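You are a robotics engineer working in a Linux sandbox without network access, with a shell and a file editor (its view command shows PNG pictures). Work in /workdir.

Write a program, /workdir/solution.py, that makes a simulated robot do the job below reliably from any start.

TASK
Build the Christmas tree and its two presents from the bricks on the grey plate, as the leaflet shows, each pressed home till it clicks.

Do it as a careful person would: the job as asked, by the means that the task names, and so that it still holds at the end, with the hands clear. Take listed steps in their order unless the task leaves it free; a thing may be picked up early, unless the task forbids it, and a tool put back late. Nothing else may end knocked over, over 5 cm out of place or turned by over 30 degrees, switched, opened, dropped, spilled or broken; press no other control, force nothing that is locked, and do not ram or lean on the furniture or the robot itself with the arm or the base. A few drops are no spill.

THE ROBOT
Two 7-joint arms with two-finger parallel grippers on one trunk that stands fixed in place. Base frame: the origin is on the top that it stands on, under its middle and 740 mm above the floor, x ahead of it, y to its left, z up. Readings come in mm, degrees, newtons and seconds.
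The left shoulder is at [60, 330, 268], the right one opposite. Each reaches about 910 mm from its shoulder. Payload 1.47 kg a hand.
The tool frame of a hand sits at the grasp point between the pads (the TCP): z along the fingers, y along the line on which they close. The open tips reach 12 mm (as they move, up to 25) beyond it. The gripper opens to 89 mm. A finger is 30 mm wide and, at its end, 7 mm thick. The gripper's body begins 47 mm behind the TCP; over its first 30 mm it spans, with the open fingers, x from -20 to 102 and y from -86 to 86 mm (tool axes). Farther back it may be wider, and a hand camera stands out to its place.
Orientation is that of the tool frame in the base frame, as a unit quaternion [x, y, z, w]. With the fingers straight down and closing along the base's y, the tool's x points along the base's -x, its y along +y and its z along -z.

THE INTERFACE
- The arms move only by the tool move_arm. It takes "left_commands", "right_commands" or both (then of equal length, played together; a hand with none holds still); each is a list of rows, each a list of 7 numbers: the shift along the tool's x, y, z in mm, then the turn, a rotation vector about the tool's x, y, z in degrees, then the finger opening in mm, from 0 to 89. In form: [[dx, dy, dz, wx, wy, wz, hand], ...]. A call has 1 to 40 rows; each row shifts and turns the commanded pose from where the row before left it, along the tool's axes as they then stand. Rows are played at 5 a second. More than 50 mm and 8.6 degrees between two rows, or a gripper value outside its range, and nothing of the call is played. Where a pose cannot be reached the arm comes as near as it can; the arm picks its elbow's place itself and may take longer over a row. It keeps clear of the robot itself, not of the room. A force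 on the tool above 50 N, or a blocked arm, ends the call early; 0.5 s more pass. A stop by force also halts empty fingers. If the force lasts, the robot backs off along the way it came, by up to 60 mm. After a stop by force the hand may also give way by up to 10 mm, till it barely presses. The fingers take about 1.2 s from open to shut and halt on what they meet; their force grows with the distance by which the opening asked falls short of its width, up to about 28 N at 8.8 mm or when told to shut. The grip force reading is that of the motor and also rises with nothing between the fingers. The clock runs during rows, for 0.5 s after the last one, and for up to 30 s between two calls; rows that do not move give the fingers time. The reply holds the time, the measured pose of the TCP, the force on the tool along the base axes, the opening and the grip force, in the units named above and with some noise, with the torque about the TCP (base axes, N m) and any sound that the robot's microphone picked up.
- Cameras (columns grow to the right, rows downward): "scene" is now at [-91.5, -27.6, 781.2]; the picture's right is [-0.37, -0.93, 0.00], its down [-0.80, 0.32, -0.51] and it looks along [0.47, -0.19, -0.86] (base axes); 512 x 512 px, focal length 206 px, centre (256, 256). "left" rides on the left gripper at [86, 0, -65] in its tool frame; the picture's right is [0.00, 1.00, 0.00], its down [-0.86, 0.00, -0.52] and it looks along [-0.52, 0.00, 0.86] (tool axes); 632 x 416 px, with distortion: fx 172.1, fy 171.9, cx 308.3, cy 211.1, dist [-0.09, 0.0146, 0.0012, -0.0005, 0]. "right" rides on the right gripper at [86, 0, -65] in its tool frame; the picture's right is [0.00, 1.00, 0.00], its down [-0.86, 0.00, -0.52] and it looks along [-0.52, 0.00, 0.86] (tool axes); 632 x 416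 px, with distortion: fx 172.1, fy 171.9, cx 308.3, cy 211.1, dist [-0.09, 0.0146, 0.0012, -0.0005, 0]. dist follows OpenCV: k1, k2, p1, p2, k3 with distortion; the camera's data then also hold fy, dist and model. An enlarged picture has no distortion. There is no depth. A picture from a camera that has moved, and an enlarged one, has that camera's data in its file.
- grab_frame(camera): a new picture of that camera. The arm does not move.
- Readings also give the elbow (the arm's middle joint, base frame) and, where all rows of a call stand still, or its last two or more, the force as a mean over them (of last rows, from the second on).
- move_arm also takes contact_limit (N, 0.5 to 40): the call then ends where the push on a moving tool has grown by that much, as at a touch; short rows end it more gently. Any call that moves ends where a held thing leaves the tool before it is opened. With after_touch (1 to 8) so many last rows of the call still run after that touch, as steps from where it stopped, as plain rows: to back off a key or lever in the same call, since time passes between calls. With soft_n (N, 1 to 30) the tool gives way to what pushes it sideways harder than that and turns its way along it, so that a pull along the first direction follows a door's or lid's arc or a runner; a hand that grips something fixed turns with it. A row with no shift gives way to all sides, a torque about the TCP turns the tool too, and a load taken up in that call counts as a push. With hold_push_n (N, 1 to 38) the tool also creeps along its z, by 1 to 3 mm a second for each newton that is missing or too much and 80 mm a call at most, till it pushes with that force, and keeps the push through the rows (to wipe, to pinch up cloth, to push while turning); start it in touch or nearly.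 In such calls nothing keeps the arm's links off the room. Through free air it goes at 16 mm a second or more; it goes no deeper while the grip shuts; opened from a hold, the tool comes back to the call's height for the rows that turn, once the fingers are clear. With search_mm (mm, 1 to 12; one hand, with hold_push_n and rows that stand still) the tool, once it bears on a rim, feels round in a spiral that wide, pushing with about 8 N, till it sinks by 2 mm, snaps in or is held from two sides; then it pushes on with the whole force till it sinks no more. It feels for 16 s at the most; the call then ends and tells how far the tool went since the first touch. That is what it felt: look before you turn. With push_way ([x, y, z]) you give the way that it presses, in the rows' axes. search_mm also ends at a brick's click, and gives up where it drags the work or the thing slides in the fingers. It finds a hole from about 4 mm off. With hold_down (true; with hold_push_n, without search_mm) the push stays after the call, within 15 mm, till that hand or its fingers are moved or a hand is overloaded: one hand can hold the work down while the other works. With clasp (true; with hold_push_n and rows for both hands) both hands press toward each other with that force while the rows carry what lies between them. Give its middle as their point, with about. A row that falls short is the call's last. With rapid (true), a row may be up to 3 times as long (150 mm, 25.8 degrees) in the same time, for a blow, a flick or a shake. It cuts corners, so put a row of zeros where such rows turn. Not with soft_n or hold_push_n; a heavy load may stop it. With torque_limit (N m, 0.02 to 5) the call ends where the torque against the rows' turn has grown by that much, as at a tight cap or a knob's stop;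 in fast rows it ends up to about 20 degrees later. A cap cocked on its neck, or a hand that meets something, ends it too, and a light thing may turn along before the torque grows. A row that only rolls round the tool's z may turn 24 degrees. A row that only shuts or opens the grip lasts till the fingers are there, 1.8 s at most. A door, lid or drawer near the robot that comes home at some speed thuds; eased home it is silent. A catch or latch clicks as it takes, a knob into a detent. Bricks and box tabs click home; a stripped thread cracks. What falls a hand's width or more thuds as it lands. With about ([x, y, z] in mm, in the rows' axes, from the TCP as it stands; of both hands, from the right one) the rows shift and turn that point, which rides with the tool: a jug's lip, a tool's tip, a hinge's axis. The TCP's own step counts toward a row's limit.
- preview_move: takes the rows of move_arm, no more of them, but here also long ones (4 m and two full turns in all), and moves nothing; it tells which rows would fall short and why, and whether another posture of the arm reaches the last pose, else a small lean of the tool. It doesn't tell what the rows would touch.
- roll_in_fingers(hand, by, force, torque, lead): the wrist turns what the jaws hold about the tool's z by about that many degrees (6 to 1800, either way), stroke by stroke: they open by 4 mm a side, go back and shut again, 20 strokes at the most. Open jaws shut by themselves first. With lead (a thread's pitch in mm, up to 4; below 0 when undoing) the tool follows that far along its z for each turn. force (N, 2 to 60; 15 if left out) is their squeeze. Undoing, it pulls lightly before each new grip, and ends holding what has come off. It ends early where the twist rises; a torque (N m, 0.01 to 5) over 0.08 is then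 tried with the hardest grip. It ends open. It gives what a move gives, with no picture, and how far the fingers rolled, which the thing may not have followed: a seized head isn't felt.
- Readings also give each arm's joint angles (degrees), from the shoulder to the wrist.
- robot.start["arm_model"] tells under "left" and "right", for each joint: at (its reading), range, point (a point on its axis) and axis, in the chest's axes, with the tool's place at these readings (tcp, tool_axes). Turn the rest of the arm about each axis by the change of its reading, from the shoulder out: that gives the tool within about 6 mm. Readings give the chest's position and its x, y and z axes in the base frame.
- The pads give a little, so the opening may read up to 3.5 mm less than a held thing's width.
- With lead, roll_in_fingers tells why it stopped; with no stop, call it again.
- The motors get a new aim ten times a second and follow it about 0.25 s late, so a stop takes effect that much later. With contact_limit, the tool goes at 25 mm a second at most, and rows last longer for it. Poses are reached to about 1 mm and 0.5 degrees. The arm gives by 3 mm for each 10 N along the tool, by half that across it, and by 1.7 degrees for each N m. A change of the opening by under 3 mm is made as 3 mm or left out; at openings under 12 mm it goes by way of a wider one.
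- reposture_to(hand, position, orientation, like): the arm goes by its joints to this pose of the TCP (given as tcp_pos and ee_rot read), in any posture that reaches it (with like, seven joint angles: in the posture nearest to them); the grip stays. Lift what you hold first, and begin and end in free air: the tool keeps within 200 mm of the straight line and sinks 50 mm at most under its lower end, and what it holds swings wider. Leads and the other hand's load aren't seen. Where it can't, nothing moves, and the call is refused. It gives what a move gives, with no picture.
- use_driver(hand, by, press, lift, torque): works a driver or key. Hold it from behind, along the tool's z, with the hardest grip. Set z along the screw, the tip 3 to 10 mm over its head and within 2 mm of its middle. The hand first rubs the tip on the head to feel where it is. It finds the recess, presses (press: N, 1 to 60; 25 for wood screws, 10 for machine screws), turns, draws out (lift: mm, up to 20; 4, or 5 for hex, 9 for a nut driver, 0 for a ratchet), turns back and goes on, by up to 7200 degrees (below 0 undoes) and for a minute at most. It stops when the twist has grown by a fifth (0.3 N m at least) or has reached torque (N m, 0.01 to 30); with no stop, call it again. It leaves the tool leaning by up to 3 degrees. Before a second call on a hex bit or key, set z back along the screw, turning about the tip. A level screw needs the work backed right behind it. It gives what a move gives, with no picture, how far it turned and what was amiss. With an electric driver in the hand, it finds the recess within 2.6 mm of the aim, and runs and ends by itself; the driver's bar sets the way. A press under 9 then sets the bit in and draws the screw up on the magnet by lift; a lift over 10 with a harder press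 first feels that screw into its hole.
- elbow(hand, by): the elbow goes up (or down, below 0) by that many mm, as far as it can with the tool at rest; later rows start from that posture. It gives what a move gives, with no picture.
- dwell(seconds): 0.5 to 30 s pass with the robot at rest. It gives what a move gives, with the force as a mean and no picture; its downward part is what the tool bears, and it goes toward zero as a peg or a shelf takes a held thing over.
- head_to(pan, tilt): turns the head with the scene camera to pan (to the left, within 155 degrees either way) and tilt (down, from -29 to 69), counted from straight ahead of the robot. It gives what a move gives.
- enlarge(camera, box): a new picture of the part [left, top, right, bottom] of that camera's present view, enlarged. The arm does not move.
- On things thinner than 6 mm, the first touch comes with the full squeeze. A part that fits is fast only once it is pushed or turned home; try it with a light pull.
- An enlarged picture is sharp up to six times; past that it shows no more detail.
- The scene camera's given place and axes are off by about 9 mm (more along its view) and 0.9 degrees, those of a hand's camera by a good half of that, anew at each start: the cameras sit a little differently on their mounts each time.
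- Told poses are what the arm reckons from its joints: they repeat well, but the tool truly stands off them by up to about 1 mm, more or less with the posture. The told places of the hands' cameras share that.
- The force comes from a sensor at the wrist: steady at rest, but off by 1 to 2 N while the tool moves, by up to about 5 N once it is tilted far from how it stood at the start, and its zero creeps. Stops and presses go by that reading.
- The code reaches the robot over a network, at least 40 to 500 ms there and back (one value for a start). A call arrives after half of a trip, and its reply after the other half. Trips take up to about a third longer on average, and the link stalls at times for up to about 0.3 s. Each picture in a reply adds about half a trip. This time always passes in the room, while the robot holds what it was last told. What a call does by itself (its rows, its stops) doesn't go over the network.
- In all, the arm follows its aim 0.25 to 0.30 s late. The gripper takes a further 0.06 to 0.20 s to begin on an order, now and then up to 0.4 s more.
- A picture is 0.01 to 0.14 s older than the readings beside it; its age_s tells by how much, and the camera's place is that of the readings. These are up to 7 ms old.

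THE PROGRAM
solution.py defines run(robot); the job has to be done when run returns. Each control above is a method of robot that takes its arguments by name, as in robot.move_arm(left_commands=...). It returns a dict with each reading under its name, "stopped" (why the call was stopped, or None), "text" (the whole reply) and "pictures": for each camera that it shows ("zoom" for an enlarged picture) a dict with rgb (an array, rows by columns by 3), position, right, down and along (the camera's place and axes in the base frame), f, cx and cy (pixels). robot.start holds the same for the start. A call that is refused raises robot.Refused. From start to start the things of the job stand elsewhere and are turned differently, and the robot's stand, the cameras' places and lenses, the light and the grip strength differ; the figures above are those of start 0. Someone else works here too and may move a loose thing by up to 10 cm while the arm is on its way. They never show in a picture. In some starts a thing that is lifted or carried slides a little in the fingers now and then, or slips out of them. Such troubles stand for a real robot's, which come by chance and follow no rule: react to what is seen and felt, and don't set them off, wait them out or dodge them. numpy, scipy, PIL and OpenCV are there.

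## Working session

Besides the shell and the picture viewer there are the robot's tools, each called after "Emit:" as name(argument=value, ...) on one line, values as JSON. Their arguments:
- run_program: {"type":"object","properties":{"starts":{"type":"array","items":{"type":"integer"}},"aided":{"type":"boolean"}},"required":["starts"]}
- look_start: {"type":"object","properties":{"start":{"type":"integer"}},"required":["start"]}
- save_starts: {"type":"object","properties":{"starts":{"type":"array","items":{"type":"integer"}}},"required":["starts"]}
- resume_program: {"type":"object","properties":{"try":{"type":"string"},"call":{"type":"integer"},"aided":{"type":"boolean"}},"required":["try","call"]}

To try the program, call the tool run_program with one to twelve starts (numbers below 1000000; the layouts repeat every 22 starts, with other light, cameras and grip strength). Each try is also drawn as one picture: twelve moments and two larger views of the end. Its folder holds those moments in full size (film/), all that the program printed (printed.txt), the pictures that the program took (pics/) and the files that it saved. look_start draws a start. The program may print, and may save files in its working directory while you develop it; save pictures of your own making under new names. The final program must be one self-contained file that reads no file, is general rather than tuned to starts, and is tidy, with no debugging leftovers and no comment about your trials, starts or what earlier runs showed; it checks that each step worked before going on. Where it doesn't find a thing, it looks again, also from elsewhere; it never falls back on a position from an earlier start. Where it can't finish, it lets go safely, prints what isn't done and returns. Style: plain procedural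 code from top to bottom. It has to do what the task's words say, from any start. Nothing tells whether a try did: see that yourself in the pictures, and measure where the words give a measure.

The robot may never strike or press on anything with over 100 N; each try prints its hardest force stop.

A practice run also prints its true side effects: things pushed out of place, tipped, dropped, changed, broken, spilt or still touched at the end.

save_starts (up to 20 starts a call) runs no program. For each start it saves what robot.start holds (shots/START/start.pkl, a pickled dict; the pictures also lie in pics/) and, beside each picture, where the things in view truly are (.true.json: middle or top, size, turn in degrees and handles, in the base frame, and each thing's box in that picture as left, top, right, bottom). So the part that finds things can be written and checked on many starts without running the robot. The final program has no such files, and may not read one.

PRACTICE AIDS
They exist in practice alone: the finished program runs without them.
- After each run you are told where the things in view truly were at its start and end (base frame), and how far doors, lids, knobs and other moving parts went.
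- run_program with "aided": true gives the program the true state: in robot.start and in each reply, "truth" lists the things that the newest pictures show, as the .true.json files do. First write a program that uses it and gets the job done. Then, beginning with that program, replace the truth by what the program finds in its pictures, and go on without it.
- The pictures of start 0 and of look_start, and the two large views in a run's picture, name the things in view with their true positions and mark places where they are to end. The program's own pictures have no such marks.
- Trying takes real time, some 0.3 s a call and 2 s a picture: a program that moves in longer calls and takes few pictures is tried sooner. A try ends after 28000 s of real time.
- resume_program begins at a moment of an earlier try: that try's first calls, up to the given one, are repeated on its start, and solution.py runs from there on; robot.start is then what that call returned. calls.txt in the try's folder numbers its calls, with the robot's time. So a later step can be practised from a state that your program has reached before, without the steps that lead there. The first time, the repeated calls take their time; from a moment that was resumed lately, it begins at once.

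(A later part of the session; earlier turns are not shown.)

View /workdir/tmp/lay0.png

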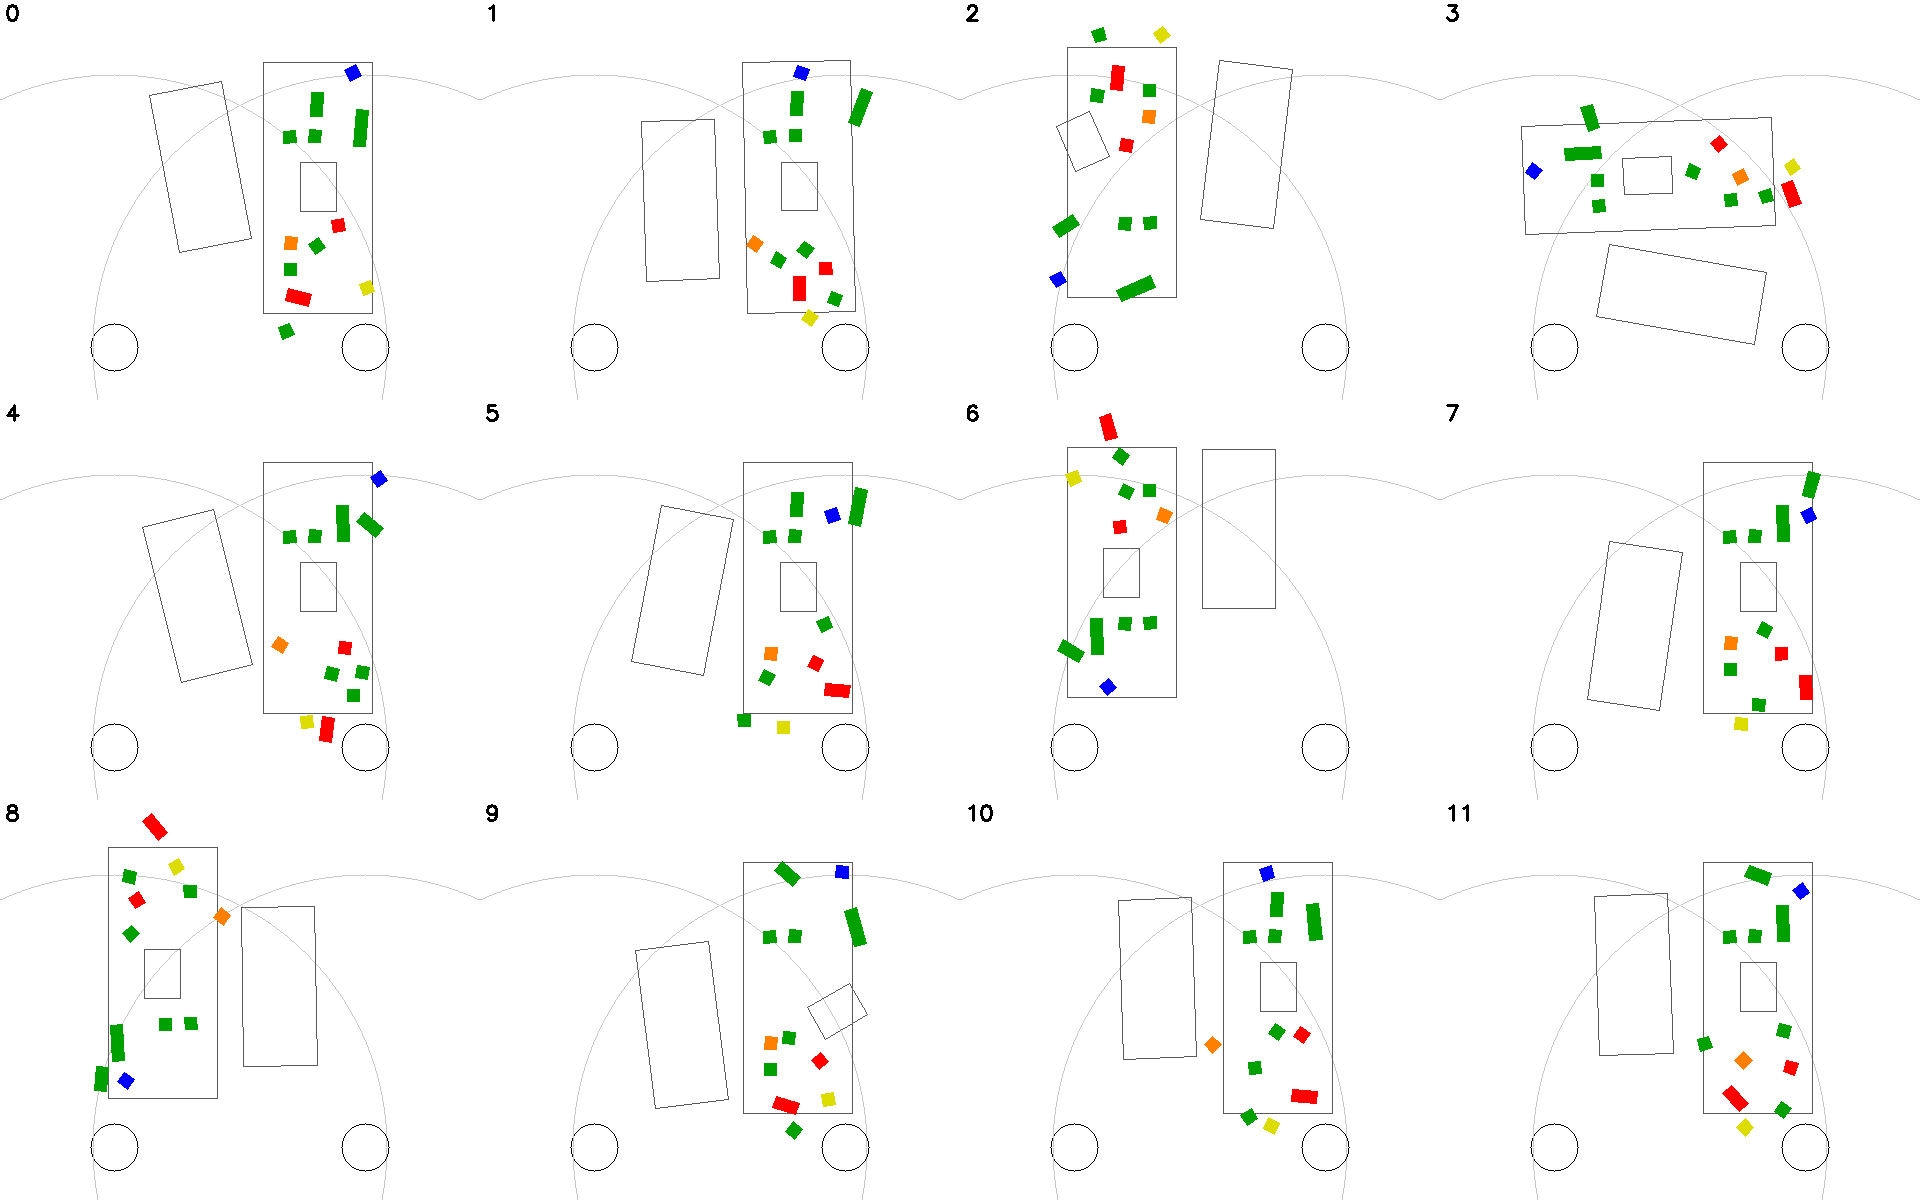

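View /workdir/tmp/lay1.png

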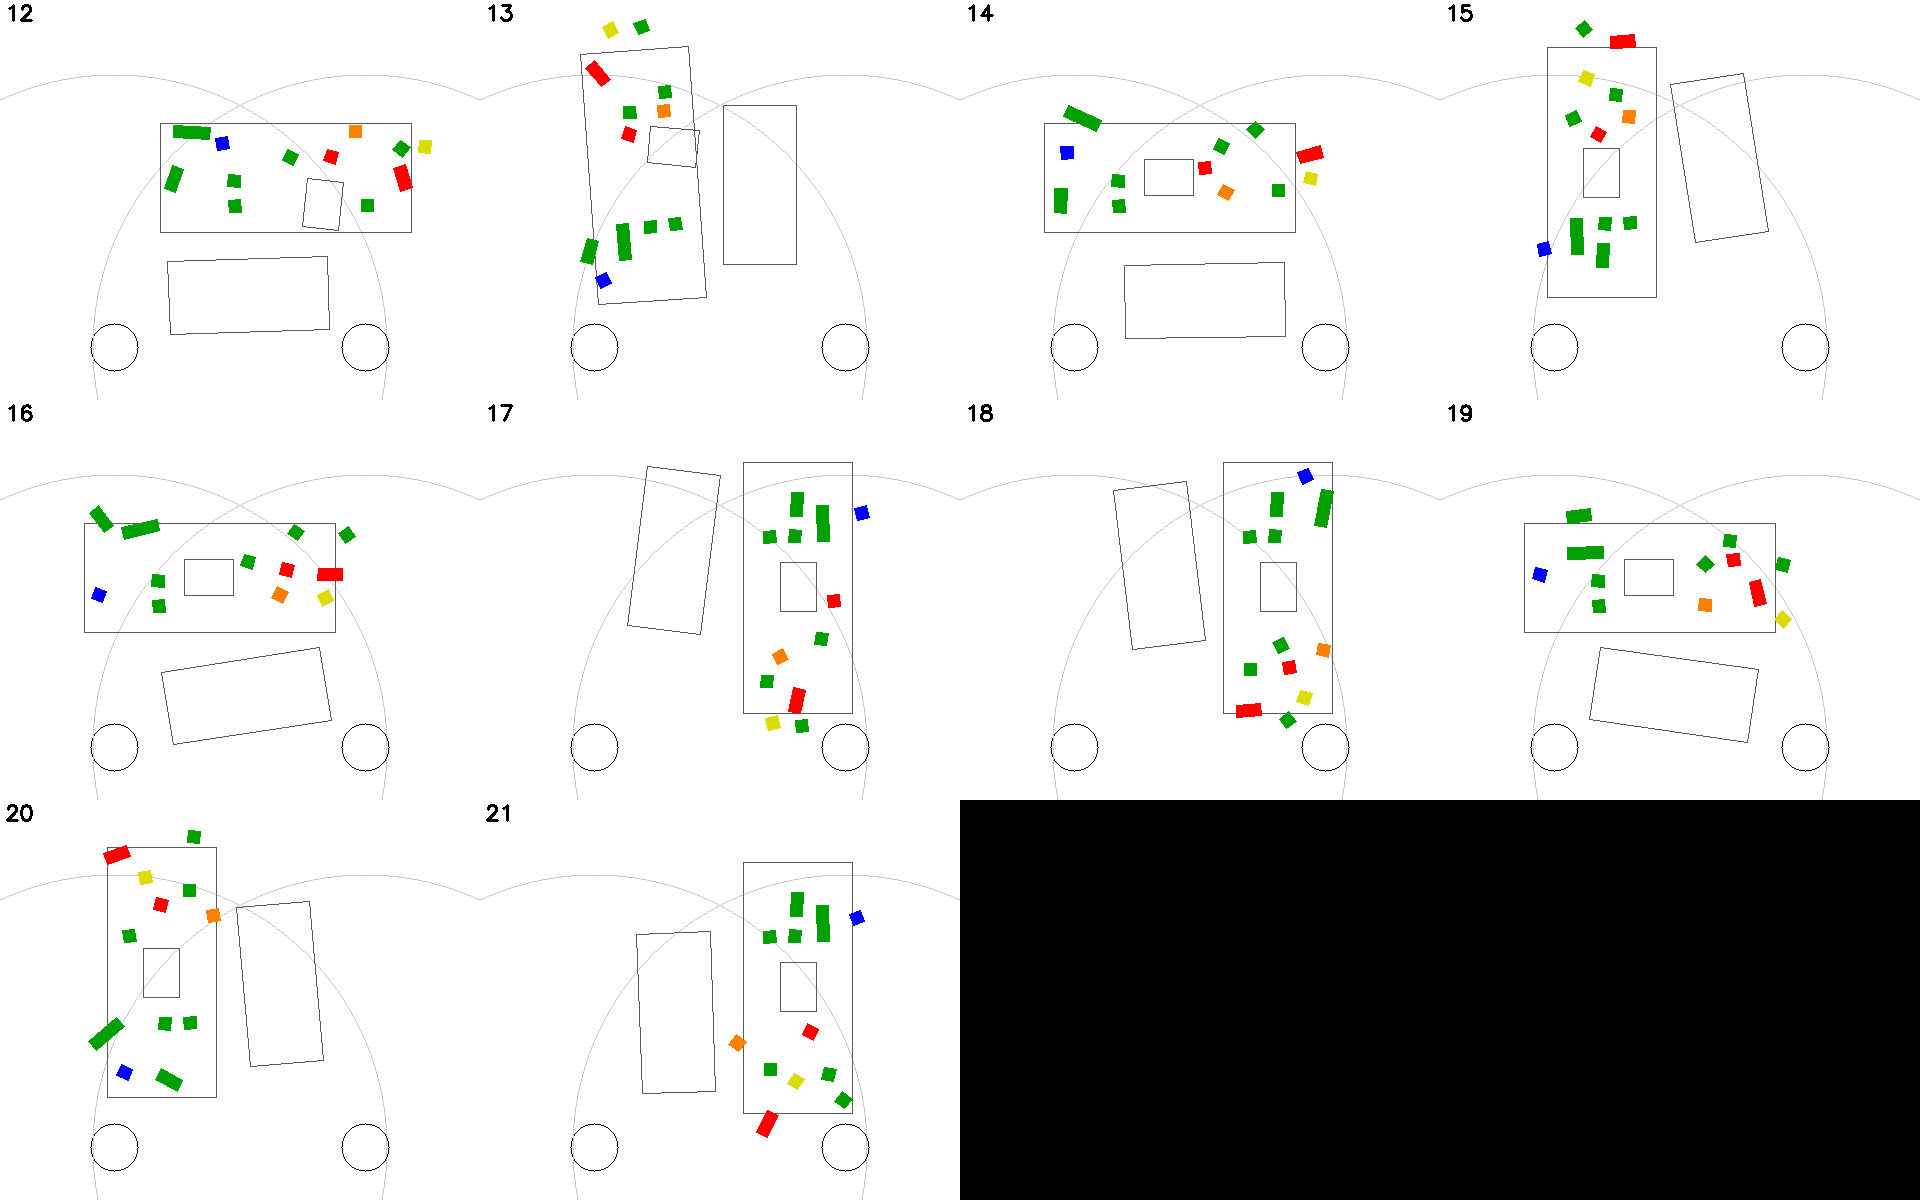

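```bash
cd /workdir; cat > tmp/kin.py <<'EOF'
import pickle,numpy as np
from scipy.spatial.transform import Rotation as Rot
np.set_printoptions(precision=3,suppress=True,linewidth=150)
for s in (0,2,3):
  st=pickle.load(open(f'shots/{s}/start.pkl','rb'))
  for h in ('left','right'):
    m=st['arm_model'][h]
    pts=np.array(m['point']);ax=np.array(m['axis']);at=np.radians(m['at'])
    R=np.eye(3);t=np.zeros(3);P=[];A=[]
    for i in range(7):
        P.append(R@pts[i]+t);A.append(R@ax[i])
        Ri=Rot.from_rotvec(-ax[i]/np.linalg.norm(ax[i])*at[i]).as_matrix()
        t=t+R@(pts[i]-Ri@pts[i]);R=R@Ri
    print(s,h,m['range']);print(np.hstack([P,A]));print(R@m['tcp']+t);print((R@np.array(m['tool_axes']).T).T)
  for c in ('left','right','scene'):
    p=st['pictures'][c];print(c,p['f'],p['cx'],p['cy'],p.get('fy'),p.get('dist'))
    if c!='scene':
        Rt=Rot.from_quat(st[c+'_ee_rot']).as_matrix(); print(Rt.T@(p['position']-st[c+'_tcp_pos']), (Rt.T@np.array([p['right'],p['down'],p['along']]).T).T.ravel())
EOF
python3 tmp/kin.py
```

```text
0 left [[-175.0, 175.0], [-116.0, 118.0], [-175.0, 175.0], [-3.0, 181.0], [-175.0, 175.0], [-95.0, 178.0], [-175.0, 175.0]]
[[ 60.    330.      0.      0.      0.     -1.   ]
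 [ 60.    330.      0.     -0.      1.      0.   ]
 [ 60.057 330.016 293.01   -0.      0.     -1.   ]
 [112.544 329.956 293.064   0.      1.     -0.   ]
 [ 35.122 330.052 635.555  -0.     -0.     -1.   ]
 [ 35.122 330.052 635.555  -0.      1.     -0.   ]
 [-40.915 330.005 732.573  -0.      0.     -1.   ]]
[-40.936 329.994 882.374]
[[-1. -0.  0.]
 [ 0. -1. -0.]
 [ 0. -0.  1.]]
0 right [[-175.0, 175.0], [-116.0, 118.0], [-175.0, 175.0], [-3.0, 181.0], [-175.0, 175.0], [-95.0, 178.0], [-175.0, 175.0]]
[[  60.    -330.       0.       0.       0.       1.   ]
 [  60.    -330.       0.      -0.       1.       0.   ]
 [  60.038 -330.027  293.067   -0.      -0.       1.   ]
 [ 112.55  -329.98   292.969   -0.       1.      -0.   ]
 [  35.06  -329.926  635.406    0.       0.       1.   ]
 [  35.06  -329.926  635.406   -0.       1.      -0.   ]
 [ -40.931 -330.025  732.37    -0.       0.       1.   ]]
[ -40.887 -330.061  882.17 ]
[[-1. -0. -0.]
 [ 0. -1.  0.]
 [-0.  0.  1.]]
left 172.1 308.3 211.1 171.9 [-0.09   0.015  0.001 -0.001  0.   ]
[ 87.058   0.574 -64.552] [ 0.001  1.    -0.001 -0.855 -0.    -0.518 -0.518  0.001  0.855]
right 172.1 308.3 211.1 171.9 [-0.09   0.015  0.001 -0.001  0.   ]
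[ 86.4  -0.2 -63.9] [ 0.001  1.    -0.001 -0.856  0.001 -0.517 -0.517  0.001  0.856]
scene 206.5 256.0 256.0 None None
2 left [[-175.0, 175.0], [-116.0, 118.0], [-175.0, 175.0], [-3.0, 181.0], [-175.0, 175.0], [-95.0, 178.0], [-175.0, 175.0]]
[[ 60.    330.      0.      0.      0.     -1.   ]
 [ 60.    330.      0.     -0.      1.      0.   ]
 [ 60.005 329.979 292.999  -0.      0.     -1.   ]
 [112.516 330.026 293.005   0.      1.      0.   ]
 [ 35.021 330.046 635.526   0.     -0.     -1.   ]
 [ 35.021 330.046 635.526   0.      1.      0.   ]
 [-40.939 329.986 732.514  -0.      0.     -1.   ]]
[-40.947 329.9   882.314]
[[-1.  0.  0.]
 [-0. -1. -0.]
 [ 0. -0.  1.]]
2 right [[-175.0, 175.0], [-116.0, 118.0], [-175.0, 175.0], [-3.0, 181.0], [-175.0, 175.0], [-95.0, 178.0], [-175.0, 175.0]]
[[  60.    -330.       0.       0.       0.       1.   ]
 [  60.    -330.       0.       0.       1.       0.   ]
 [  59.966 -329.991  293.073    0.       0.       1.   ]
 [ 112.484 -329.964  293.034    0.       1.      -0.   ]
 [  34.982 -330.048  635.579    0.       0.       1.   ]
 [  34.982 -330.048  635.579   -0.       1.      -0.   ]
 [ -41.04  -330.014  732.532   -0.       0.       1.   ]]
[ -41.072 -329.937  882.332]
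[[-1. -0. -0.]
 [ 0. -1.  0.]
 [-0.  0.  1.]]
left 172.1 308.3 211.1 171.9 [-0.09   0.015  0.001 -0.001  0.   ]
[ 85.6  -0.3 -64.4] [-0.001  1.    -0.001 -0.855 -0.001 -0.518 -0.518  0.     0.855]
right 172.1 308.3 211.1 171.9 [-0.09   0.015  0.001 -0.001  0.   ]
[ 86.227   0.2   -63.528] [-0.002  1.    -0.    -0.855 -0.002 -0.518 -0.518 -0.001  0.855]
scene 202.5 256.0 256.0 None None
3 left [[-175.0, 175.0], [-116.0, 118.0], [-175.0, 175.0], [-3.0, 181.0], [-175.0, 175.0], [-95.0, 178.0], [-175.0, 175.0]]
[[ 60.    330.      0.      0.      0.     -1.   ]
 [ 60.    330.      0.      0.      1.      0.   ]
 [ 59.958 330.031 293.059   0.     -0.     -1.   ]
 [112.452 330.035 293.028   0.      1.     -0.   ]
 [ 34.915 329.998 635.509   0.     -0.     -1.   ]
 [ 34.915 329.998 635.509  -0.      1.     -0.   ]
 [-41.117 330.088 732.456   0.     -0.     -1.   ]]
[-41.106 330.123 882.256]
[[-1. -0. -0.]
 [ 0. -1.  0.]
 [-0.  0.  1.]]
3 right [[-175.0, 175.0], [-116.0, 118.0], [-175.0, 175.0], [-3.0, 181.0], [-175.0, 175.0], [-95.0, 178.0], [-175.0, 175.0]]
[[  60.    -330.       0.       0.       0.       1.   ]
 [  60.    -330.       0.       0.       1.       0.   ]
 [  60.015 -329.965  293.049    0.      -0.       1.   ]
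 [ 112.491 -330.01   293.013    0.       1.       0.   ]
 [  34.921 -329.988  635.499   -0.      -0.       1.   ]
 [  34.921 -329.988  635.499    0.       1.       0.   ]
 [ -41.127 -329.967  732.543   -0.       0.       1.   ]]
[ -41.109 -329.967  882.343]
[[-1.  0. -0.]
 [-0. -1.  0.]
 [-0.  0.  1.]]
left 172.1 308.3 211.1 171.9 [-0.09   0.015  0.001 -0.001  0.   ]
[ 86.929   0.2   -64.626] [-0.001  1.     0.001 -0.855 -0.    -0.519 -0.519 -0.001  0.855]
right 172.1 308.3 211.1 171.9 [-0.09   0.015  0.001 -0.001  0.   ]
[ 86.5    -0.172 -64.   ] [-0.     1.     0.001 -0.856  0.    -0.517 -0.517 -0.001  0.856]
scene 253.7 256.0 256.0 None None
```

```bash
cd /workdir; cat > dev.py <<'EOF'
import numpy as np, time, cv2, pickle
from scipy.spatial.transform import Rotation as Rot
np.set_printoptions(precision=2,suppress=True,linewidth=150)
DOWN=np.diag([-1.,1,-1])
def rz(a): return Rot.from_euler('z',a,degrees=True).as_matrix()
def ry(a): return Rot.from_euler('y',a,degrees=True).as_matrix()
def rx(a): return Rot.from_euler('x',a,degrees=True).as_matrix()
class S: pass
def init(robot):
    S.robot=robot; S.r=robot.start; S.gap={h:min(89,round(S.r[h+'_finger_gap'])) for h in('left','right')}; S.n=0; S.log=[]
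def pose(hand,r=None):
    r=r or S.r
    return np.array(r[hand+'_tcp_pos'], float), Rot.from_quat(r[hand+'_ee_rot']).as_matrix()
def rows_to(p0, R0, p1, R1, gap, step=40):
    rv = Rot.from_matrix(R0.T @ R1).as_rotvec()
    n = int(max(1, np.ceil(np.linalg.norm(p1-p0)/step), np.ceil(np.degrees(np.linalg.norm(rv))/8)))
    rows = []
    R = R0
    for i in range(n):
        rows.append(list(R.T @ (p1-p0)/n) + list(np.degrees(rv)/n) + [gap])
        R = R @ Rot.from_rotvec(rv/n).as_matrix()
    return [[float(v) for v in r] for r in rows]
def brief(hand,tag=''):
    r=S.r
    known=('stopped','text','t','pictures','truth','chest position','chest axes','head pan, tilt')
    extra={k:v for k,v in r.items() if k not in known and not k.startswith('left') and not k.startswith('right')}
    print(tag,'t',r['t'],'p',r[hand+'_tcp_pos'],'F',r[hand+'_ft_force'],'M',r[hand+'_moment'],'gap',r[hand+'_finger_gap'],r[hand+'_gripper_force'],'q',r[hand+'_joint angles'],r['stopped'],extra)
def play(hand,rows,tag='',**kw):
    S.r=S.robot.move_arm(**{hand+'_commands':rows},**kw); brief(hand,tag); return S.r
def go(hand,p,R=None,gap=None,step=40,tag='',**kw):
    if gap is not None: S.gap[hand]=gap
    p0,R0=pose(hand)
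    return play(hand,rows_to(p0,R0,np.array(p,float),R0 if R is None else R,S.gap[hand],step),tag,**kw)
def grip(hand,gap,n=1):
    S.gap[hand]=gap
    return play(hand,[[0,0,0,0,0,0,gap]]*n,'grip')
def shot(hand,X=None,w=106,tag=''):
    if X is None: r=S.robot.grab_frame(camera=hand); P=r['pictures'][hand]
    else:
        p,R=pose(hand); c=p+R@[86,0,-65]; Rc=R@np.array([[0,1,0],[-.857,0,-.515],[-.515,0,.857]]).T
        P=S.robot.start['pictures'][hand] if hand in S.robot.start['pictures'] else dict(f=172.1,fy=171.9,cx=308.3,cy=211.1,dist=np.array([-.09,.0146,.0012,-.0005,0]))
        uv,_=cv2.projectPoints((Rc.T@(np.array(X)-c))[None],np.zeros(3),np.zeros(3),np.array([[P['f'],0,P['cx']],[0,P['fy'],P['cy']],[0,0,1]]),P['dist'])
        u,v=uv.ravel(); h=w*416/632
        r=S.robot.enlarge(camera=hand,box=[int(u-w/2),int(v-h/2),int(u+w/2),int(v+h/2)]); P=r['pictures']['zoom']
    S.log.append(dict(tag=tag,pic=P,hand=hand,pose=pose(hand),truth=r.get('truth'),gap=S.r[hand+'_finger_gap']))
    return r
def save(name): pickle.dump(S.log,open(name,'wb'))
def things(r=None):
    t=(r or S.r)['truth']
    return t['things'] if isinstance(t,dict) else t
EOF
cat > solution.py <<'EOF'
import sys; sys.path.insert(0,'/workdir')
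from dev import *
def run(robot):
    init(robot)
    print(type(S.r['truth']), str(S.r['truth'])[:600])
    H='right'
    p,R=pose('left')
    go('left',p+[0,0,100]); go('left',[390,300,420])
    # finger length
    for g in (89,60,45,32,20,0):
        go(H,[480,-310,45],DOWN,g)
        grip(H,g,2)
        go(H,[480,-310,15],contact_limit=3,step=2,tag=f'touch{g}')
        S.r=robot.dwell(seconds=0.5); brief(H)
        go(H,[480,-310,45])
    # plate pictures
    for yaw,z in ((0,120),(0,60),(90,80),(-90,80)):
        go(H,[482,-206,z],rz(yaw)@DOWN,60)
        shot(H,tag='plate'); shot(H,[482,-206,20],w=250,tag='plate'); shot(H,[482,-206,20],w=106,tag='plate')
        if yaw==90: go(H,[482,-206,z],DOWN,60)
    go(H,[482,-206,120],DOWN,60)
    # pick red 2x2 and put on plate
    go(H,[306,-267,90],rz(3)@DOWN,60)
    shot(H,[306,-267,22],tag='red22')
    go(H,[306,-267,40],rz(3)@DOWN,60)
    shot(H,[306,-267,22],w=160,tag='red22')
    grip(H,0,3)
    shot(H,[306,-267,22],w=160,tag='red22')
    go(H,[306,-267,100])
    go(H,[482-48,-206-32,75],DOWN)
    shot(H,[482-48,-206-32,35],w=200,tag='hover')
    shot(H)
    go(H,[482-48,-206-32,55],DOWN)
    shot(H,[482-48,-206-32,25],w=160,tag='hover')
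    go(H,[482-48,-206-32,40],contact_limit=3,step=2,tag='touch')
    r=play(H,[[0,0,0,0,0,0,0]]*10,hold_push_n=25,tag='push'); print(r['text'])
    shot(H,[482-48,-206-32,25],w=160,tag='pushed')
    grip(H,50,2)
    go(H,[482-48,-206-32,100])
    shot(H,[482-48,-206-32,25],w=106,tag='done')
    save('exp1.pkl')
EOF
```

```text
(no output)
```

Emit:
run_program(starts=[7], aided=true)

```text
start 7: the program ran to its end; ended at 74 s after 68 calls; force stops 0; side effects: none; picture: runs/005_start7/film.png
truly, at the start (base frame, mm): grey base plate middle [482.0, -206.0, 15.0], turned 0.0 degrees; red two-by-four brick middle [217.0, -332.0, 22.0], turned -178.0 degrees; green two-by-six brick middle [649.0, -271.0, 22.0], turned 1.0 degrees; orange two-by-two brick middle [333.0, -134.0, 22.0], turned 176.0 degrees; green two-by-two sloped brick middle [369.0, -223.0, 22.0], turned 152.0 degrees; green two-by-two sloped brick middle [265.0, -133.0, 22.0], turned -178.0 degrees; green two-by-four brick middle [750.0, -346.0, 22.0], turned 164.0 degrees; green two-by-two sloped brick middle [615.0, -198.0, 22.0], turned -3.0 degrees; green two-by-two sloped brick middle [613.0, -131.0, 22.0], turned -178.0 degrees; green two-by-two brick middle [171.0, -207.0, 22.0], turned 87.0 degrees; yellow round brick middle [121.0, -161.0, 12.0], turned 178.0 degrees; blue two-by-two brick middle [669.0, -339.0, 22.0], turned -64.0 degrees; red two-by-two brick middle [306.0, -267.0, 22.0], turned 93.0 degrees; brick tree leaflet middle [379.0, 119.0, 133.0], turned -8.0 degrees; brick board middle [480.0, -205.0, 5.0], turned 0.0 degrees
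truly, at the end (base frame, mm): grey base plate middle [482.0, -206.0, 15.0], turned 0.0 degrees; red two-by-four brick middle [217.0, -332.0, 22.0], turned -178.0 degrees; green two-by-six brick middle [649.0, -271.0, 22.0], turned 1.0 degrees; orange two-by-two brick middle [333.0, -135.0, 22.0], turned 176.0 degrees; green two-by-two sloped brick middle [369.0, -223.0, 22.0], turned 152.0 degrees; green two-by-two sloped brick middle [265.0, -133.0, 22.0], turned -178.0 degrees; green two-by-four brick middle [750.0, -346.0, 22.0], turned 164.0 degrees; green two-by-two sloped brick middle [615.0, -198.0, 22.0], turned -3.0 degrees; green two-by-two sloped brick middle [613.0, -131.0, 22.0], turned -178.0 degrees; green two-by-two brick middle [171.0, -207.0, 22.0], turned 87.0 degrees; yellow round brick middle [121.0, -161.0, 12.0], turned 178.0 degrees; blue two-by-two brick middle [669.0, -339.0, 22.0], turned -64.0 degrees; red two-by-two brick middle [434.0, -238.0, 32.0], turned 90.0 degrees; brick board middle [480.0, -205.0, 5.0], turned 0.0 degrees; brick tree leaflet middle [379.0, 119.0, 133.0], turned -8.0 degrees
{}
 t 61.5 p [305.9, -266.2, 40.5] F [0.0, 0.1, 0.1] M [-0.02, 0.0, 0.01] gap 59.5 0.1 q [-31.1, -26.3, 57.2, 169.3, 41.9, 33.5, 163.4] None {}
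grip t 63.3 p [305.9, -266.9, 40.6] F [0.1, 0.3, 0.0] M [-0.05, 0.02, 0.0] gap 31.5 28.0 q [-31.0, -26.3, 57.2, 169.5, 42.1, 33.4, 163.2] None {}
 t 64.4 p [305.7, -267.3, 100.1] F [0.1, 0.2, 0.2] M [-0.02, 0.0, 0.0] gap 31.5 27.7 q [-26.2, -42.7, 46.9, 166.7, 38.0, 52.8, 163.5] None {}
 t 65.8 p [435.3, -237.6, 75.4] F [0.0, 0.1, 0.0] M [-0.03, -0.01, 0.0] gap 31.5 27.9 q [-76.5, -18.9, 92.1, 144.0, 30.9, 39.5, 170.8] None {}
 t 66.8 p [432.7, -238.5, 54.0] F [0.0, 0.3, 0.0] M [-0.05, 0.0, 0.0] gap 31.5 27.3 q [-83.5, -21.6, 100.6, 144.8, 36.9, 36.7, 167.0] None {}
touch t 68.2 p [433.9, -237.9, 50.9] F [0.1, 0.1, 0.1] M [-0.01, 0.0, -0.01] gap 31.5 27.8 q [-84.1, -24.5, 101.5, 144.1, 40.9, 37.9, 164.2] stopped in row 4 (right hand): the force on the tool changed by as much as was asked; the commanded pose now lies on the row's line, as far along as the tool got {'stopped in row 4 (right hand)': "the force on the tool changed by as much as was asked; the commanded pose now lies on the row's line, as far along as the tool got"}
push t 70.7 p [434.8, -237.9, 50.1] F [-9.9, 1.1, 26.4] M [-0.02, 0.29, -0.03] gap 31.5 27.6 q [-85.3, -24.7, 102.3, 143.7, 41.1, 38.4, 164.0] None {}
t: 70.7
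left_tcp_pos: [390.5, 299.6, 420.4]
left_ee_rot: [-0.002, 1.0, 0.001, 0.001]
left_ft_force: [0.1, 0.1, -0.1]
left_mean force: [0.05, 0.05, -0.06]
left_moment: [-0.01, 0.02, 0.01]
left_finger_gap: 88.8
left_gripper_force: 0.1
left_joint angles: [28.9, -26.7, -16.3, 109.3, -7.4, 96.3, -166.4]
left_elbow: [-9.0, 385.0, 552.0]
right_tcp_pos: [434.8, -237.9, 50.1]
right_ee_rot: [0.001, 1.0, 0.0, -0.001]
right_ft_force: [-9.9, 1.1, 26.4]
right_mean force: [-9.0, 0.64, 23.75]
right_moment: [-0.02, 0.29, -0.03]
right_finger_gap: 31.5
right_gripper_force: 27.6
right_joint angles: [-85.3, -24.7, 102.3, 143.7, 41.1, 38.4, 164.0]
right_elbow: [99.8, -194.1, 529.9]
right joints allow a turn about the tool's z of: [20.0, -360.0]
chest position: [-0.0, 0.1, 268.0]
chest axes: [[1.0, 0.0, 0.0004], [0.0, 1.0, -0.0002], [-0.0004, 0.0002, 1.0]]
head pan, tilt: [-24.3, 56.8]
grip t 72.7 p [434.5, -237.8, 49.6] F [0.1, 0.0, -0.1] M [0.0, 0.02, 0.0] gap 49.5 0.1 q [-85.2, -24.8, 102.3, 143.7, 41.2, 38.5, 163.9] None {}
 t 73.7 p [432.4, -238.2, 92.5] F [0.3, 0.0, -0.2] M [0.0, 0.04, 0.0] gap 49.5 0.0 q [-70.2, -28.3, 84.9, 143.3, 39.9, 46.6, 164.4] None {}
```

```bash
cd /workdir; cut -c1-330 runs/005_start7/printed.txt | head -60; ls runs/005_start7 . runs/005_start7/pics | head -80
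```

```text
<class 'list'> [{'name': 'grey base plate', 'centre': [482.0, -206.0, 15.0], 'size': [128.0, 96.0, 11.0], 'yaw': 0.0, 'tilt': 0, 'foot_top_z': [10.0, 21.0]}, {'name': 'red two-by-four brick', 'centre': [217.0, -332.0, 22.0], 'size': [64.0, 32.0, 23.0], 'yaw': -178.0, 'tilt': 0, 'foot_top_z': [10.0, 33.0]}, {'name': 'green two-by
 t 1.3 p [389.3, -37.9, 402.3] F [-0.1, 0.2, 0.0] M [-0.03, -0.02, 0.01] gap 88.8 0.0 q [43.6, 5.2, 5.0, 82.0, -0.5, 92.7, -131.3] None {}
 t 3.9 p [390.5, 300.2, 420.1] F [-0.1, 0.1, 0.1] M [-0.02, -0.02, 0.01] gap 88.8 0.0 q [28.9, -26.7, -16.4, 109.4, -7.3, 96.3, -166.4] None {}
 t 7.1 p [479.5, -310.4, 44.5] F [0.2, 0.1, -0.1] M [0.0, 0.02, -0.01] gap 88.8 0.0 q [-99.4, -47.7, 101.2, 134.1, 62.2, 55.1, 139.6] None {}
grip t 8.1 p [479.5, -310.4, 44.8] F [0.2, 0.2, -0.2] M [-0.03, 0.03, 0.0] gap 88.8 0.0 q [-99.4, -47.7, 101.2, 134.2, 62.2, 55.1, 139.6] None {}
touch89 t 11.4 p [479.9, -310.4, 22.2] F [0.3, -0.2, 0.2] M [0.01, 0.05, 0.0] gap 88.8 0.1 q [-102.4, -49.1, 105.7, 133.9, 65.6, 53.1, 137.8] stopped in row 13 (right hand): the force on the tool changed by as much as was asked; the commanded pose now lies on the row's line, as far along as the tool got {'stopped in row 13 (righ
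 t 12.4 p [479.9, -310.4, 22.3] F [0.4, 0.0, 0.3] M [0.0, 0.05, 0.01] gap 88.8 0.1 q [-102.4, -49.1, 105.7, 133.9, 65.6, 53.1, 137.8] None {}
 t 13.2 p [479.5, -310.0, 44.5] F [0.2, 0.1, -0.4] M [-0.03, 0.02, 0.01] gap 88.8 0.1 q [-99.4, -47.8, 101.2, 134.2, 62.3, 55.1, 139.6] None {}
 t 14.5 p [480.2, -309.9, 45.0] F [0.2, 0.3, -0.2] M [-0.03, 0.02, 0.01] gap 60.0 0.1 q [-99.4, -47.8, 101.2, 134.0, 62.2, 55.2, 139.7] None {}
grip t 15.5 p [480.2, -309.9, 45.0] F [0.2, 0.1, -0.3] M [-0.02, 0.03, 0.0] gap 60.0 0.0 q [-99.4, -47.8, 101.2, 134.0, 62.2, 55.2, 139.7] None {}
touch60 t 17.9 p [480.7, -310.0, 31.0] F [0.1, 0.2, 0.5] M [0.0, 0.02, 0.0] gap 60.0 0.0 q [-101.3, -48.6, 104.0, 133.8, 64.3, 53.9, 138.6] stopped in row 9 (right hand): the force on the tool changed by as much as was asked; the commanded pose now lies on the row's line, as far along as the tool got {'stopped in row 9 (right ha
 t 19.0 p [480.7, -310.0, 31.1] F [0.4, 0.1, 0.2] M [-0.01, 0.02, -0.01] gap 60.0 0.3 q [-101.3, -48.6, 103.9, 133.9, 64.3, 53.9, 138.6] None {}
 t 19.8 p [480.3, -309.8, 44.8] F [0.3, 0.1, -0.1] M [-0.01, 0.03, 0.0] gap 60.0 0.0 q [-99.4, -47.9, 101.2, 134.1, 62.3, 55.2, 139.6] None {}
 t 21.1 p [480.2, -309.9, 44.7] F [0.0, 0.1, -0.1] M [-0.02, 0.0, 0.0] gap 44.8 0.2 q [-99.4, -47.9, 101.2, 134.1, 62.3, 55.2, 139.6] None {}
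grip t 22.1 p [480.2, -309.9, 44.7] F [0.1, 0.2, -0.1] M [-0.02, 0.01, 0.0] gap 44.8 0.0 q [-99.4, -47.9, 101.2, 134.1, 62.3, 55.2, 139.6] None {}
touch45 t 24.3 p [479.6, -309.9, 33.5] F [0.2, 0.4, 0.4] M [-0.02, 0.01, 0.0] gap 44.8 0.0 q [-100.8, -48.5, 103.3, 134.1, 64.0, 54.1, 138.8] stopped in row 8 (right hand): the force on the tool changed by as much as was asked; the commanded pose now lies on the row's line, as far along as the tool got {'stopped in row 8 (right 
 t 25.3 p [479.5, -310.0, 33.5] F [0.4, 0.4, 0.4] M [-0.02, 0.0, 0.0] gap 44.8 0.5 q [-100.7, -48.5, 103.3, 134.1, 64.0, 54.1, 138.8] None {}
 t 26.1 p [480.6, -310.2, 45.1] F [-0.1, 0.1, -0.3] M [-0.01, -0.02, -0.02] gap 44.8 0.0 q [-99.7, -47.9, 101.2, 133.8, 62.1, 55.5, 139.7] None {}
 t 27.4 p [479.9, -309.8, 44.9] F [0.2, 0.0, 0.0] M [0.0, 0.01, -0.01] gap 32.0 0.1 q [-99.5, -47.8, 101.1, 133.9, 62.1, 55.6, 139.7] None {}
grip t 28.4 p [479.8, -309.8, 44.9] F [0.1, -0.1, 0.0] M [0.0, 0.01, -0.01] gap 32.0 0.0 q [-99.5, -47.8, 101.1, 133.9, 62.1, 55.6, 139.7] None {}
touch32 t 30.4 p [479.4, -310.0, 34.8] F [-0.5, 0.4, 0.7] M [-0.03, 0.02, 0.0] gap 32.0 0.1 q [-100.7, -48.4, 103.1, 134.0, 63.6, 54.6, 138.9] stopped in row 7 (right hand): the force on the tool changed by as much as was asked; the commanded pose now lies on the row's line, as far along as the tool got {'stopped in row 7 (right
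 t 31.5 p [479.4, -310.0, 34.8] F [-0.3, 0.3, 0.4] M [-0.02, 0.02, 0.0] gap 32.0 0.1 q [-100.7, -48.4, 103.1, 134.0, 63.6, 54.6, 138.9] None {}
 t 32.3 p [480.3, -309.8, 45.2] F [0.0, 0.1, -0.5] M [-0.02, 0.0, -0.01] gap 32.0 0.1 q [-99.6, -47.9, 101.1, 133.8, 62.1, 55.6, 139.7] None {}
 t 33.6 p [479.9, -310.5, 45.2] F [0.1, 0.0, -0.1] M [0.0, 0.01, 0.0] gap 20.0 0.1 q [-99.2, -47.9, 101.0, 134.3, 62.5, 55.0, 139.5] None {}
grip t 34.6 p [479.9, -310.6, 45.2] F [0.2, 0.1, -0.1] M [-0.02, 0.02, 0.0] gap 20.0 0.1 q [-99.2, -47.9, 101.0, 134.3, 62.5, 55.0, 139.5] None {}
touch20 t 36.6 p [480.4, -310.2, 35.2] F [0.3, 0.3, 0.2] M [0.0, 0.02, 0.0] gap 20.0 0.9 q [-100.5, -48.5, 103.0, 134.1, 63.9, 54.1, 138.8] stopped in row 7 (right hand): the force on the tool changed by as much as was asked; the commanded pose now lies on the row's line, as far along as the tool got {'stopped in row 7 (right ha
 t 37.7 p [480.2, -310.3, 35.2] F [0.4, 0.2, 0.3] M [-0.01, 0.02, 0.0] gap 20.0 0.3 q [-100.4, -48.5, 103.0, 134.2, 64.0, 54.1, 138.8] None {}
 t 38.5 p [479.8, -310.3, 44.7] F [0.1, 0.1, -0.3] M [-0.02, 0.0, -0.01] gap 20.0 0.0 q [-99.1, -47.9, 101.0, 134.4, 62.6, 55.0, 139.4] None {}
 t 39.8 p [480.5, -309.3, 44.8] F [0.1, 0.2, -0.2] M [-0.01, 0.02, 0.0] gap 0.0 22.7 q [-99.6, -48.0, 101.2, 133.8, 62.2, 55.6, 139.7] None {}
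grip t 40.8 p [480.5, -309.3, 44.8] F [0.1, 0.1, -0.2] M [-0.01, 0.02, 0.0] gap 0.0 22.7 q [-99.6, -48.0, 101.2, 133.8, 62.2, 55.6, 139.7] None {}
touch0 t 42.8 p [480.1, -310.0, 34.5] F [-0.4, 0.1, 0.5] M [-0.03, 0.03, 0.0] gap 0.0 22.7 q [-100.9, -48.6, 103.2, 133.8, 63.7, 54.6, 138.9] stopped in row 8 (right hand): the force on the tool changed by as much as was asked; the commanded pose now lies on the row's line, as far along as the tool got {'stopped in row 8 (right 
 t 43.9 p [480.4, -309.8, 34.5] F [0.1, 0.1, 0.0] M [-0.03, 0.0, 0.0] gap 0.0 22.4 q [-100.9, -48.6, 103.2, 133.8, 63.8, 54.6, 138.9] None {}
 t 44.7 p [479.7, -310.3, 44.6] F [0.0, 0.0, -0.2] M [0.0, 0.0, 0.0] gap 0.0 22.9 q [-99.6, -48.0, 101.2, 134.0, 62.3, 55.5, 139.6] None {}
 t 46.1 p [481.9, -206.2, 120.2] F [0.1, 0.4, -0.2] M [-0.05, 0.02, -0.01] gap 59.5 0.1 q [-81.8, -47.9, 89.3, 128.2, 54.1, 65.8, 157.8] None {}
 t 47.3 p [482.0, -205.8, 58.9] F [0.1, 0.1, -0.1] M [-0.01, 0.01, 0.0] gap 59.5 0.1 q [-87.9, -50.0, 100.0, 129.5, 61.1, 59.5, 154.5] None {}
 t 50.6 p [482.0, -205.4, 81.4] F [0.1, 0.0, -0.2] M [-0.01, 0.02, 0.0] gap 59.5 0.1 q [-88.8, -32.9, 103.2, 131.4, 44.1, 49.6, 74.4] None {}
 t 53.9 p [482.4, -206.0, 79.6] F [0.2, -0.2, -0.2] M [0.04, 0.02, 0.0] gap 59.5 0.2 q [-85.4, -50.1, 95.9, 129.5, 59.6, 61.9, 155.3] None {}
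 t 55.8 p [482.0, -205.5, 79.7] F [0.1, 0.2, -0.1] M [-0.03, 0.0, 0.01] gap 59.5 0.0 q [-87.5, -94.2, 79.3, 127.2, 86.8, 100.9, 175.4] None {}
 t 57.5 p [482.5, -205.9, 120.3] F [0.0, 0.0, -0.6] M [-0.01, 0.01, 0.0] gap 59.5 0.1 q [-88.8, -90.5, 74.5, 125.3, 81.5, 102.9, 145.0] None {}
 t 59.9 p [305.1, -267.4, 89.9] F [0.0, 0.1, -0.5] M [-0.03, 0.01, -0.01] gap 59.5 0.1 q [-44.1, -60.7, 65.4, 165.2, 59.4, 67.8, 147.1] None {}
 t 61.5 p [305.9, -266.2, 40.5] F [0.0, 0.1, 0.1] M [-0.02, 0.0, 0.01] gap 59.5 0.1 q [-31.1, -26.3, 57.2, 169.3, 41.9, 33.5, 163.4] None {}
grip t 63.3 p [305.9, -266.9, 40.6] F [0.1, 0.3, 0.0] M [-0.05, 0.02, 0.0] gap 31.5 28.0 q [-31.0, -26.3, 57.2, 169.5, 42.1, 33.4, 163.2] None {}
 t 64.4 p [305.7, -267.3, 100.1] F [0.1, 0.2, 0.2] M [-0.02, 0.0, 0.0] gap 31.5 27.7 q [-26.2, -42.7, 46.9, 166.7, 38.0, 52.8, 163.5] None {}
 t 65.8 p [435.3, -237.6, 75.4] F [0.0, 0.1, 0.0] M [-0.03, -0.01, 0.0] gap 31.5 27.9 q [-76.5, -18.9, 92.1, 144.0, 30.9, 39.5, 170.8] None {}
 t 66.8 p [432.7, -238.5, 54.0] F [0.0, 0.3, 0.0] M [-0.05, 0.0, 0.0] gap 31.5 27.3 q [-83.5, -21.6, 100.6, 144.8, 36.9, 36.7, 167.0] None {}
touch t 68.2 p [433.9, -237.9, 50.9] F [0.1, 0.1, 0.1] M [-0.01, 0.0, -0.01] gap 31.5 27.8 q [-84.1, -24.5, 101.5, 144.1, 40.9, 37.9, 164.2] stopped in row 4 (right hand): the force on the tool changed by as much as was asked; the commanded pose now lies on the row's line, as far along as the tool got {'stopped in row 4 (right h
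push t 70.7 p [434.8, -237.9, 50.1] F [-9.9, 1.1, 26.4] M [-0.02, 0.29, -0.03] gap 31.5 27.6 q [-85.3, -24.7, 102.3, 143.7, 41.1, 38.4, 164.0] None {}
t: 70.7
left_tcp_pos: [390.5, 299.6, 420.4]
left_ee_rot: [-0.002, 1.0, 0.001, 0.001]
left_ft_force: [0.1, 0.1, -0.1]
left_mean force: [0.05, 0.05, -0.06]
left_moment: [-0.01, 0.02, 0.01]
left_finger_gap: 88.8
left_gripper_force: 0.1
left_joint angles: [28.9, -26.7, -16.3, 109.3, -7.4, 96.3, -166.4]
left_elbow: [-9.0, 385.0, 552.0]
right_tcp_pos: [434.8, -237.9, 50.1]
right_ee_rot: [0.001, 1.0, 0.0, -0.001]
right_ft_force: [-9.9, 1.1, 26.4]
.:
__pycache__
dev.py
pics
runs
shots
solution.py
start0
tmp

runs/005_start7:
calls.txt
exp1.pkl
film
film.png
pics
printed.txt
solution.py

runs/005_start7/pics:
000_left.json
000_left.png
000_right.json
000_right.png
000_scene.json
000_scene.png
041_right.json
041_right.png
042_zoom.json
042_zoom.png
043_zoom.json
043_zoom.png
045_right.json
045_right.png
046_zoom.json
046_zoom.png
047_zoom.json
047_zoom.png
050_right.json
050_right.png
051_zoom.json
051_zoom.png
052_zoom.json
052_zoom.png
056_right.json
056_right.png
057_zoom.json
057_zoom.png
058_zoom.json
058_zoom.png
061_zoom.json
061_zoom.png
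064_zoom.json
064_zoom.png
066_zoom.json
066_zoom.png
069_zoom.json
069_zoom.png
070_right.json
070_right.png
073_zoom.json
073_zoom.png
076_zoom.json
076_zoom.png
080_zoom.json
080_zoom.png
```

```bash
cd /workdir; cat > tmp/mont.py <<'EOF'
import sys,cv2,numpy as np
def mont(ims,out,cols=3,scale=1.0):
    h=max(i.shape[0] for i in ims);w=max(i.shape[1] for i in ims)
    rows=(len(ims)+cols-1)//cols
    W=np.zeros((rows*h,cols*w,3),np.uint8)
    for k,i in enumerate(ims): W[k//cols*h:k//cols*h+i.shape[0],k%cols*w:k%cols*w+i.shape[1]]=i
    if scale!=1: W=cv2.resize(W,None,fx=scale,fy=scale,interpolation=cv2.INTER_AREA)
    cv2.imwrite(out,W)
if __name__=='__main__':
    ims=[]
    for f in sys.argv[3:]:
        i=cv2.imread(f); cv2.putText(i,f.split('/')[-1][:-4],(3,14),0,0.5,(255,255,0),1); ims.append(i)
    mont(ims,'/workdir/tmp/a.png',int(sys.argv[1]),float(sys.argv[2]))
EOF
cd runs/005_start7/pics; python3 /workdir/tmp/mont.py 3 1 045_right.png 046_zoom.png 047_zoom.png 061_zoom.png 064_zoom.png 066_zoom.png 069_zoom.png 073_zoom.png 076_zoom.png
```

```text
(no output)
```

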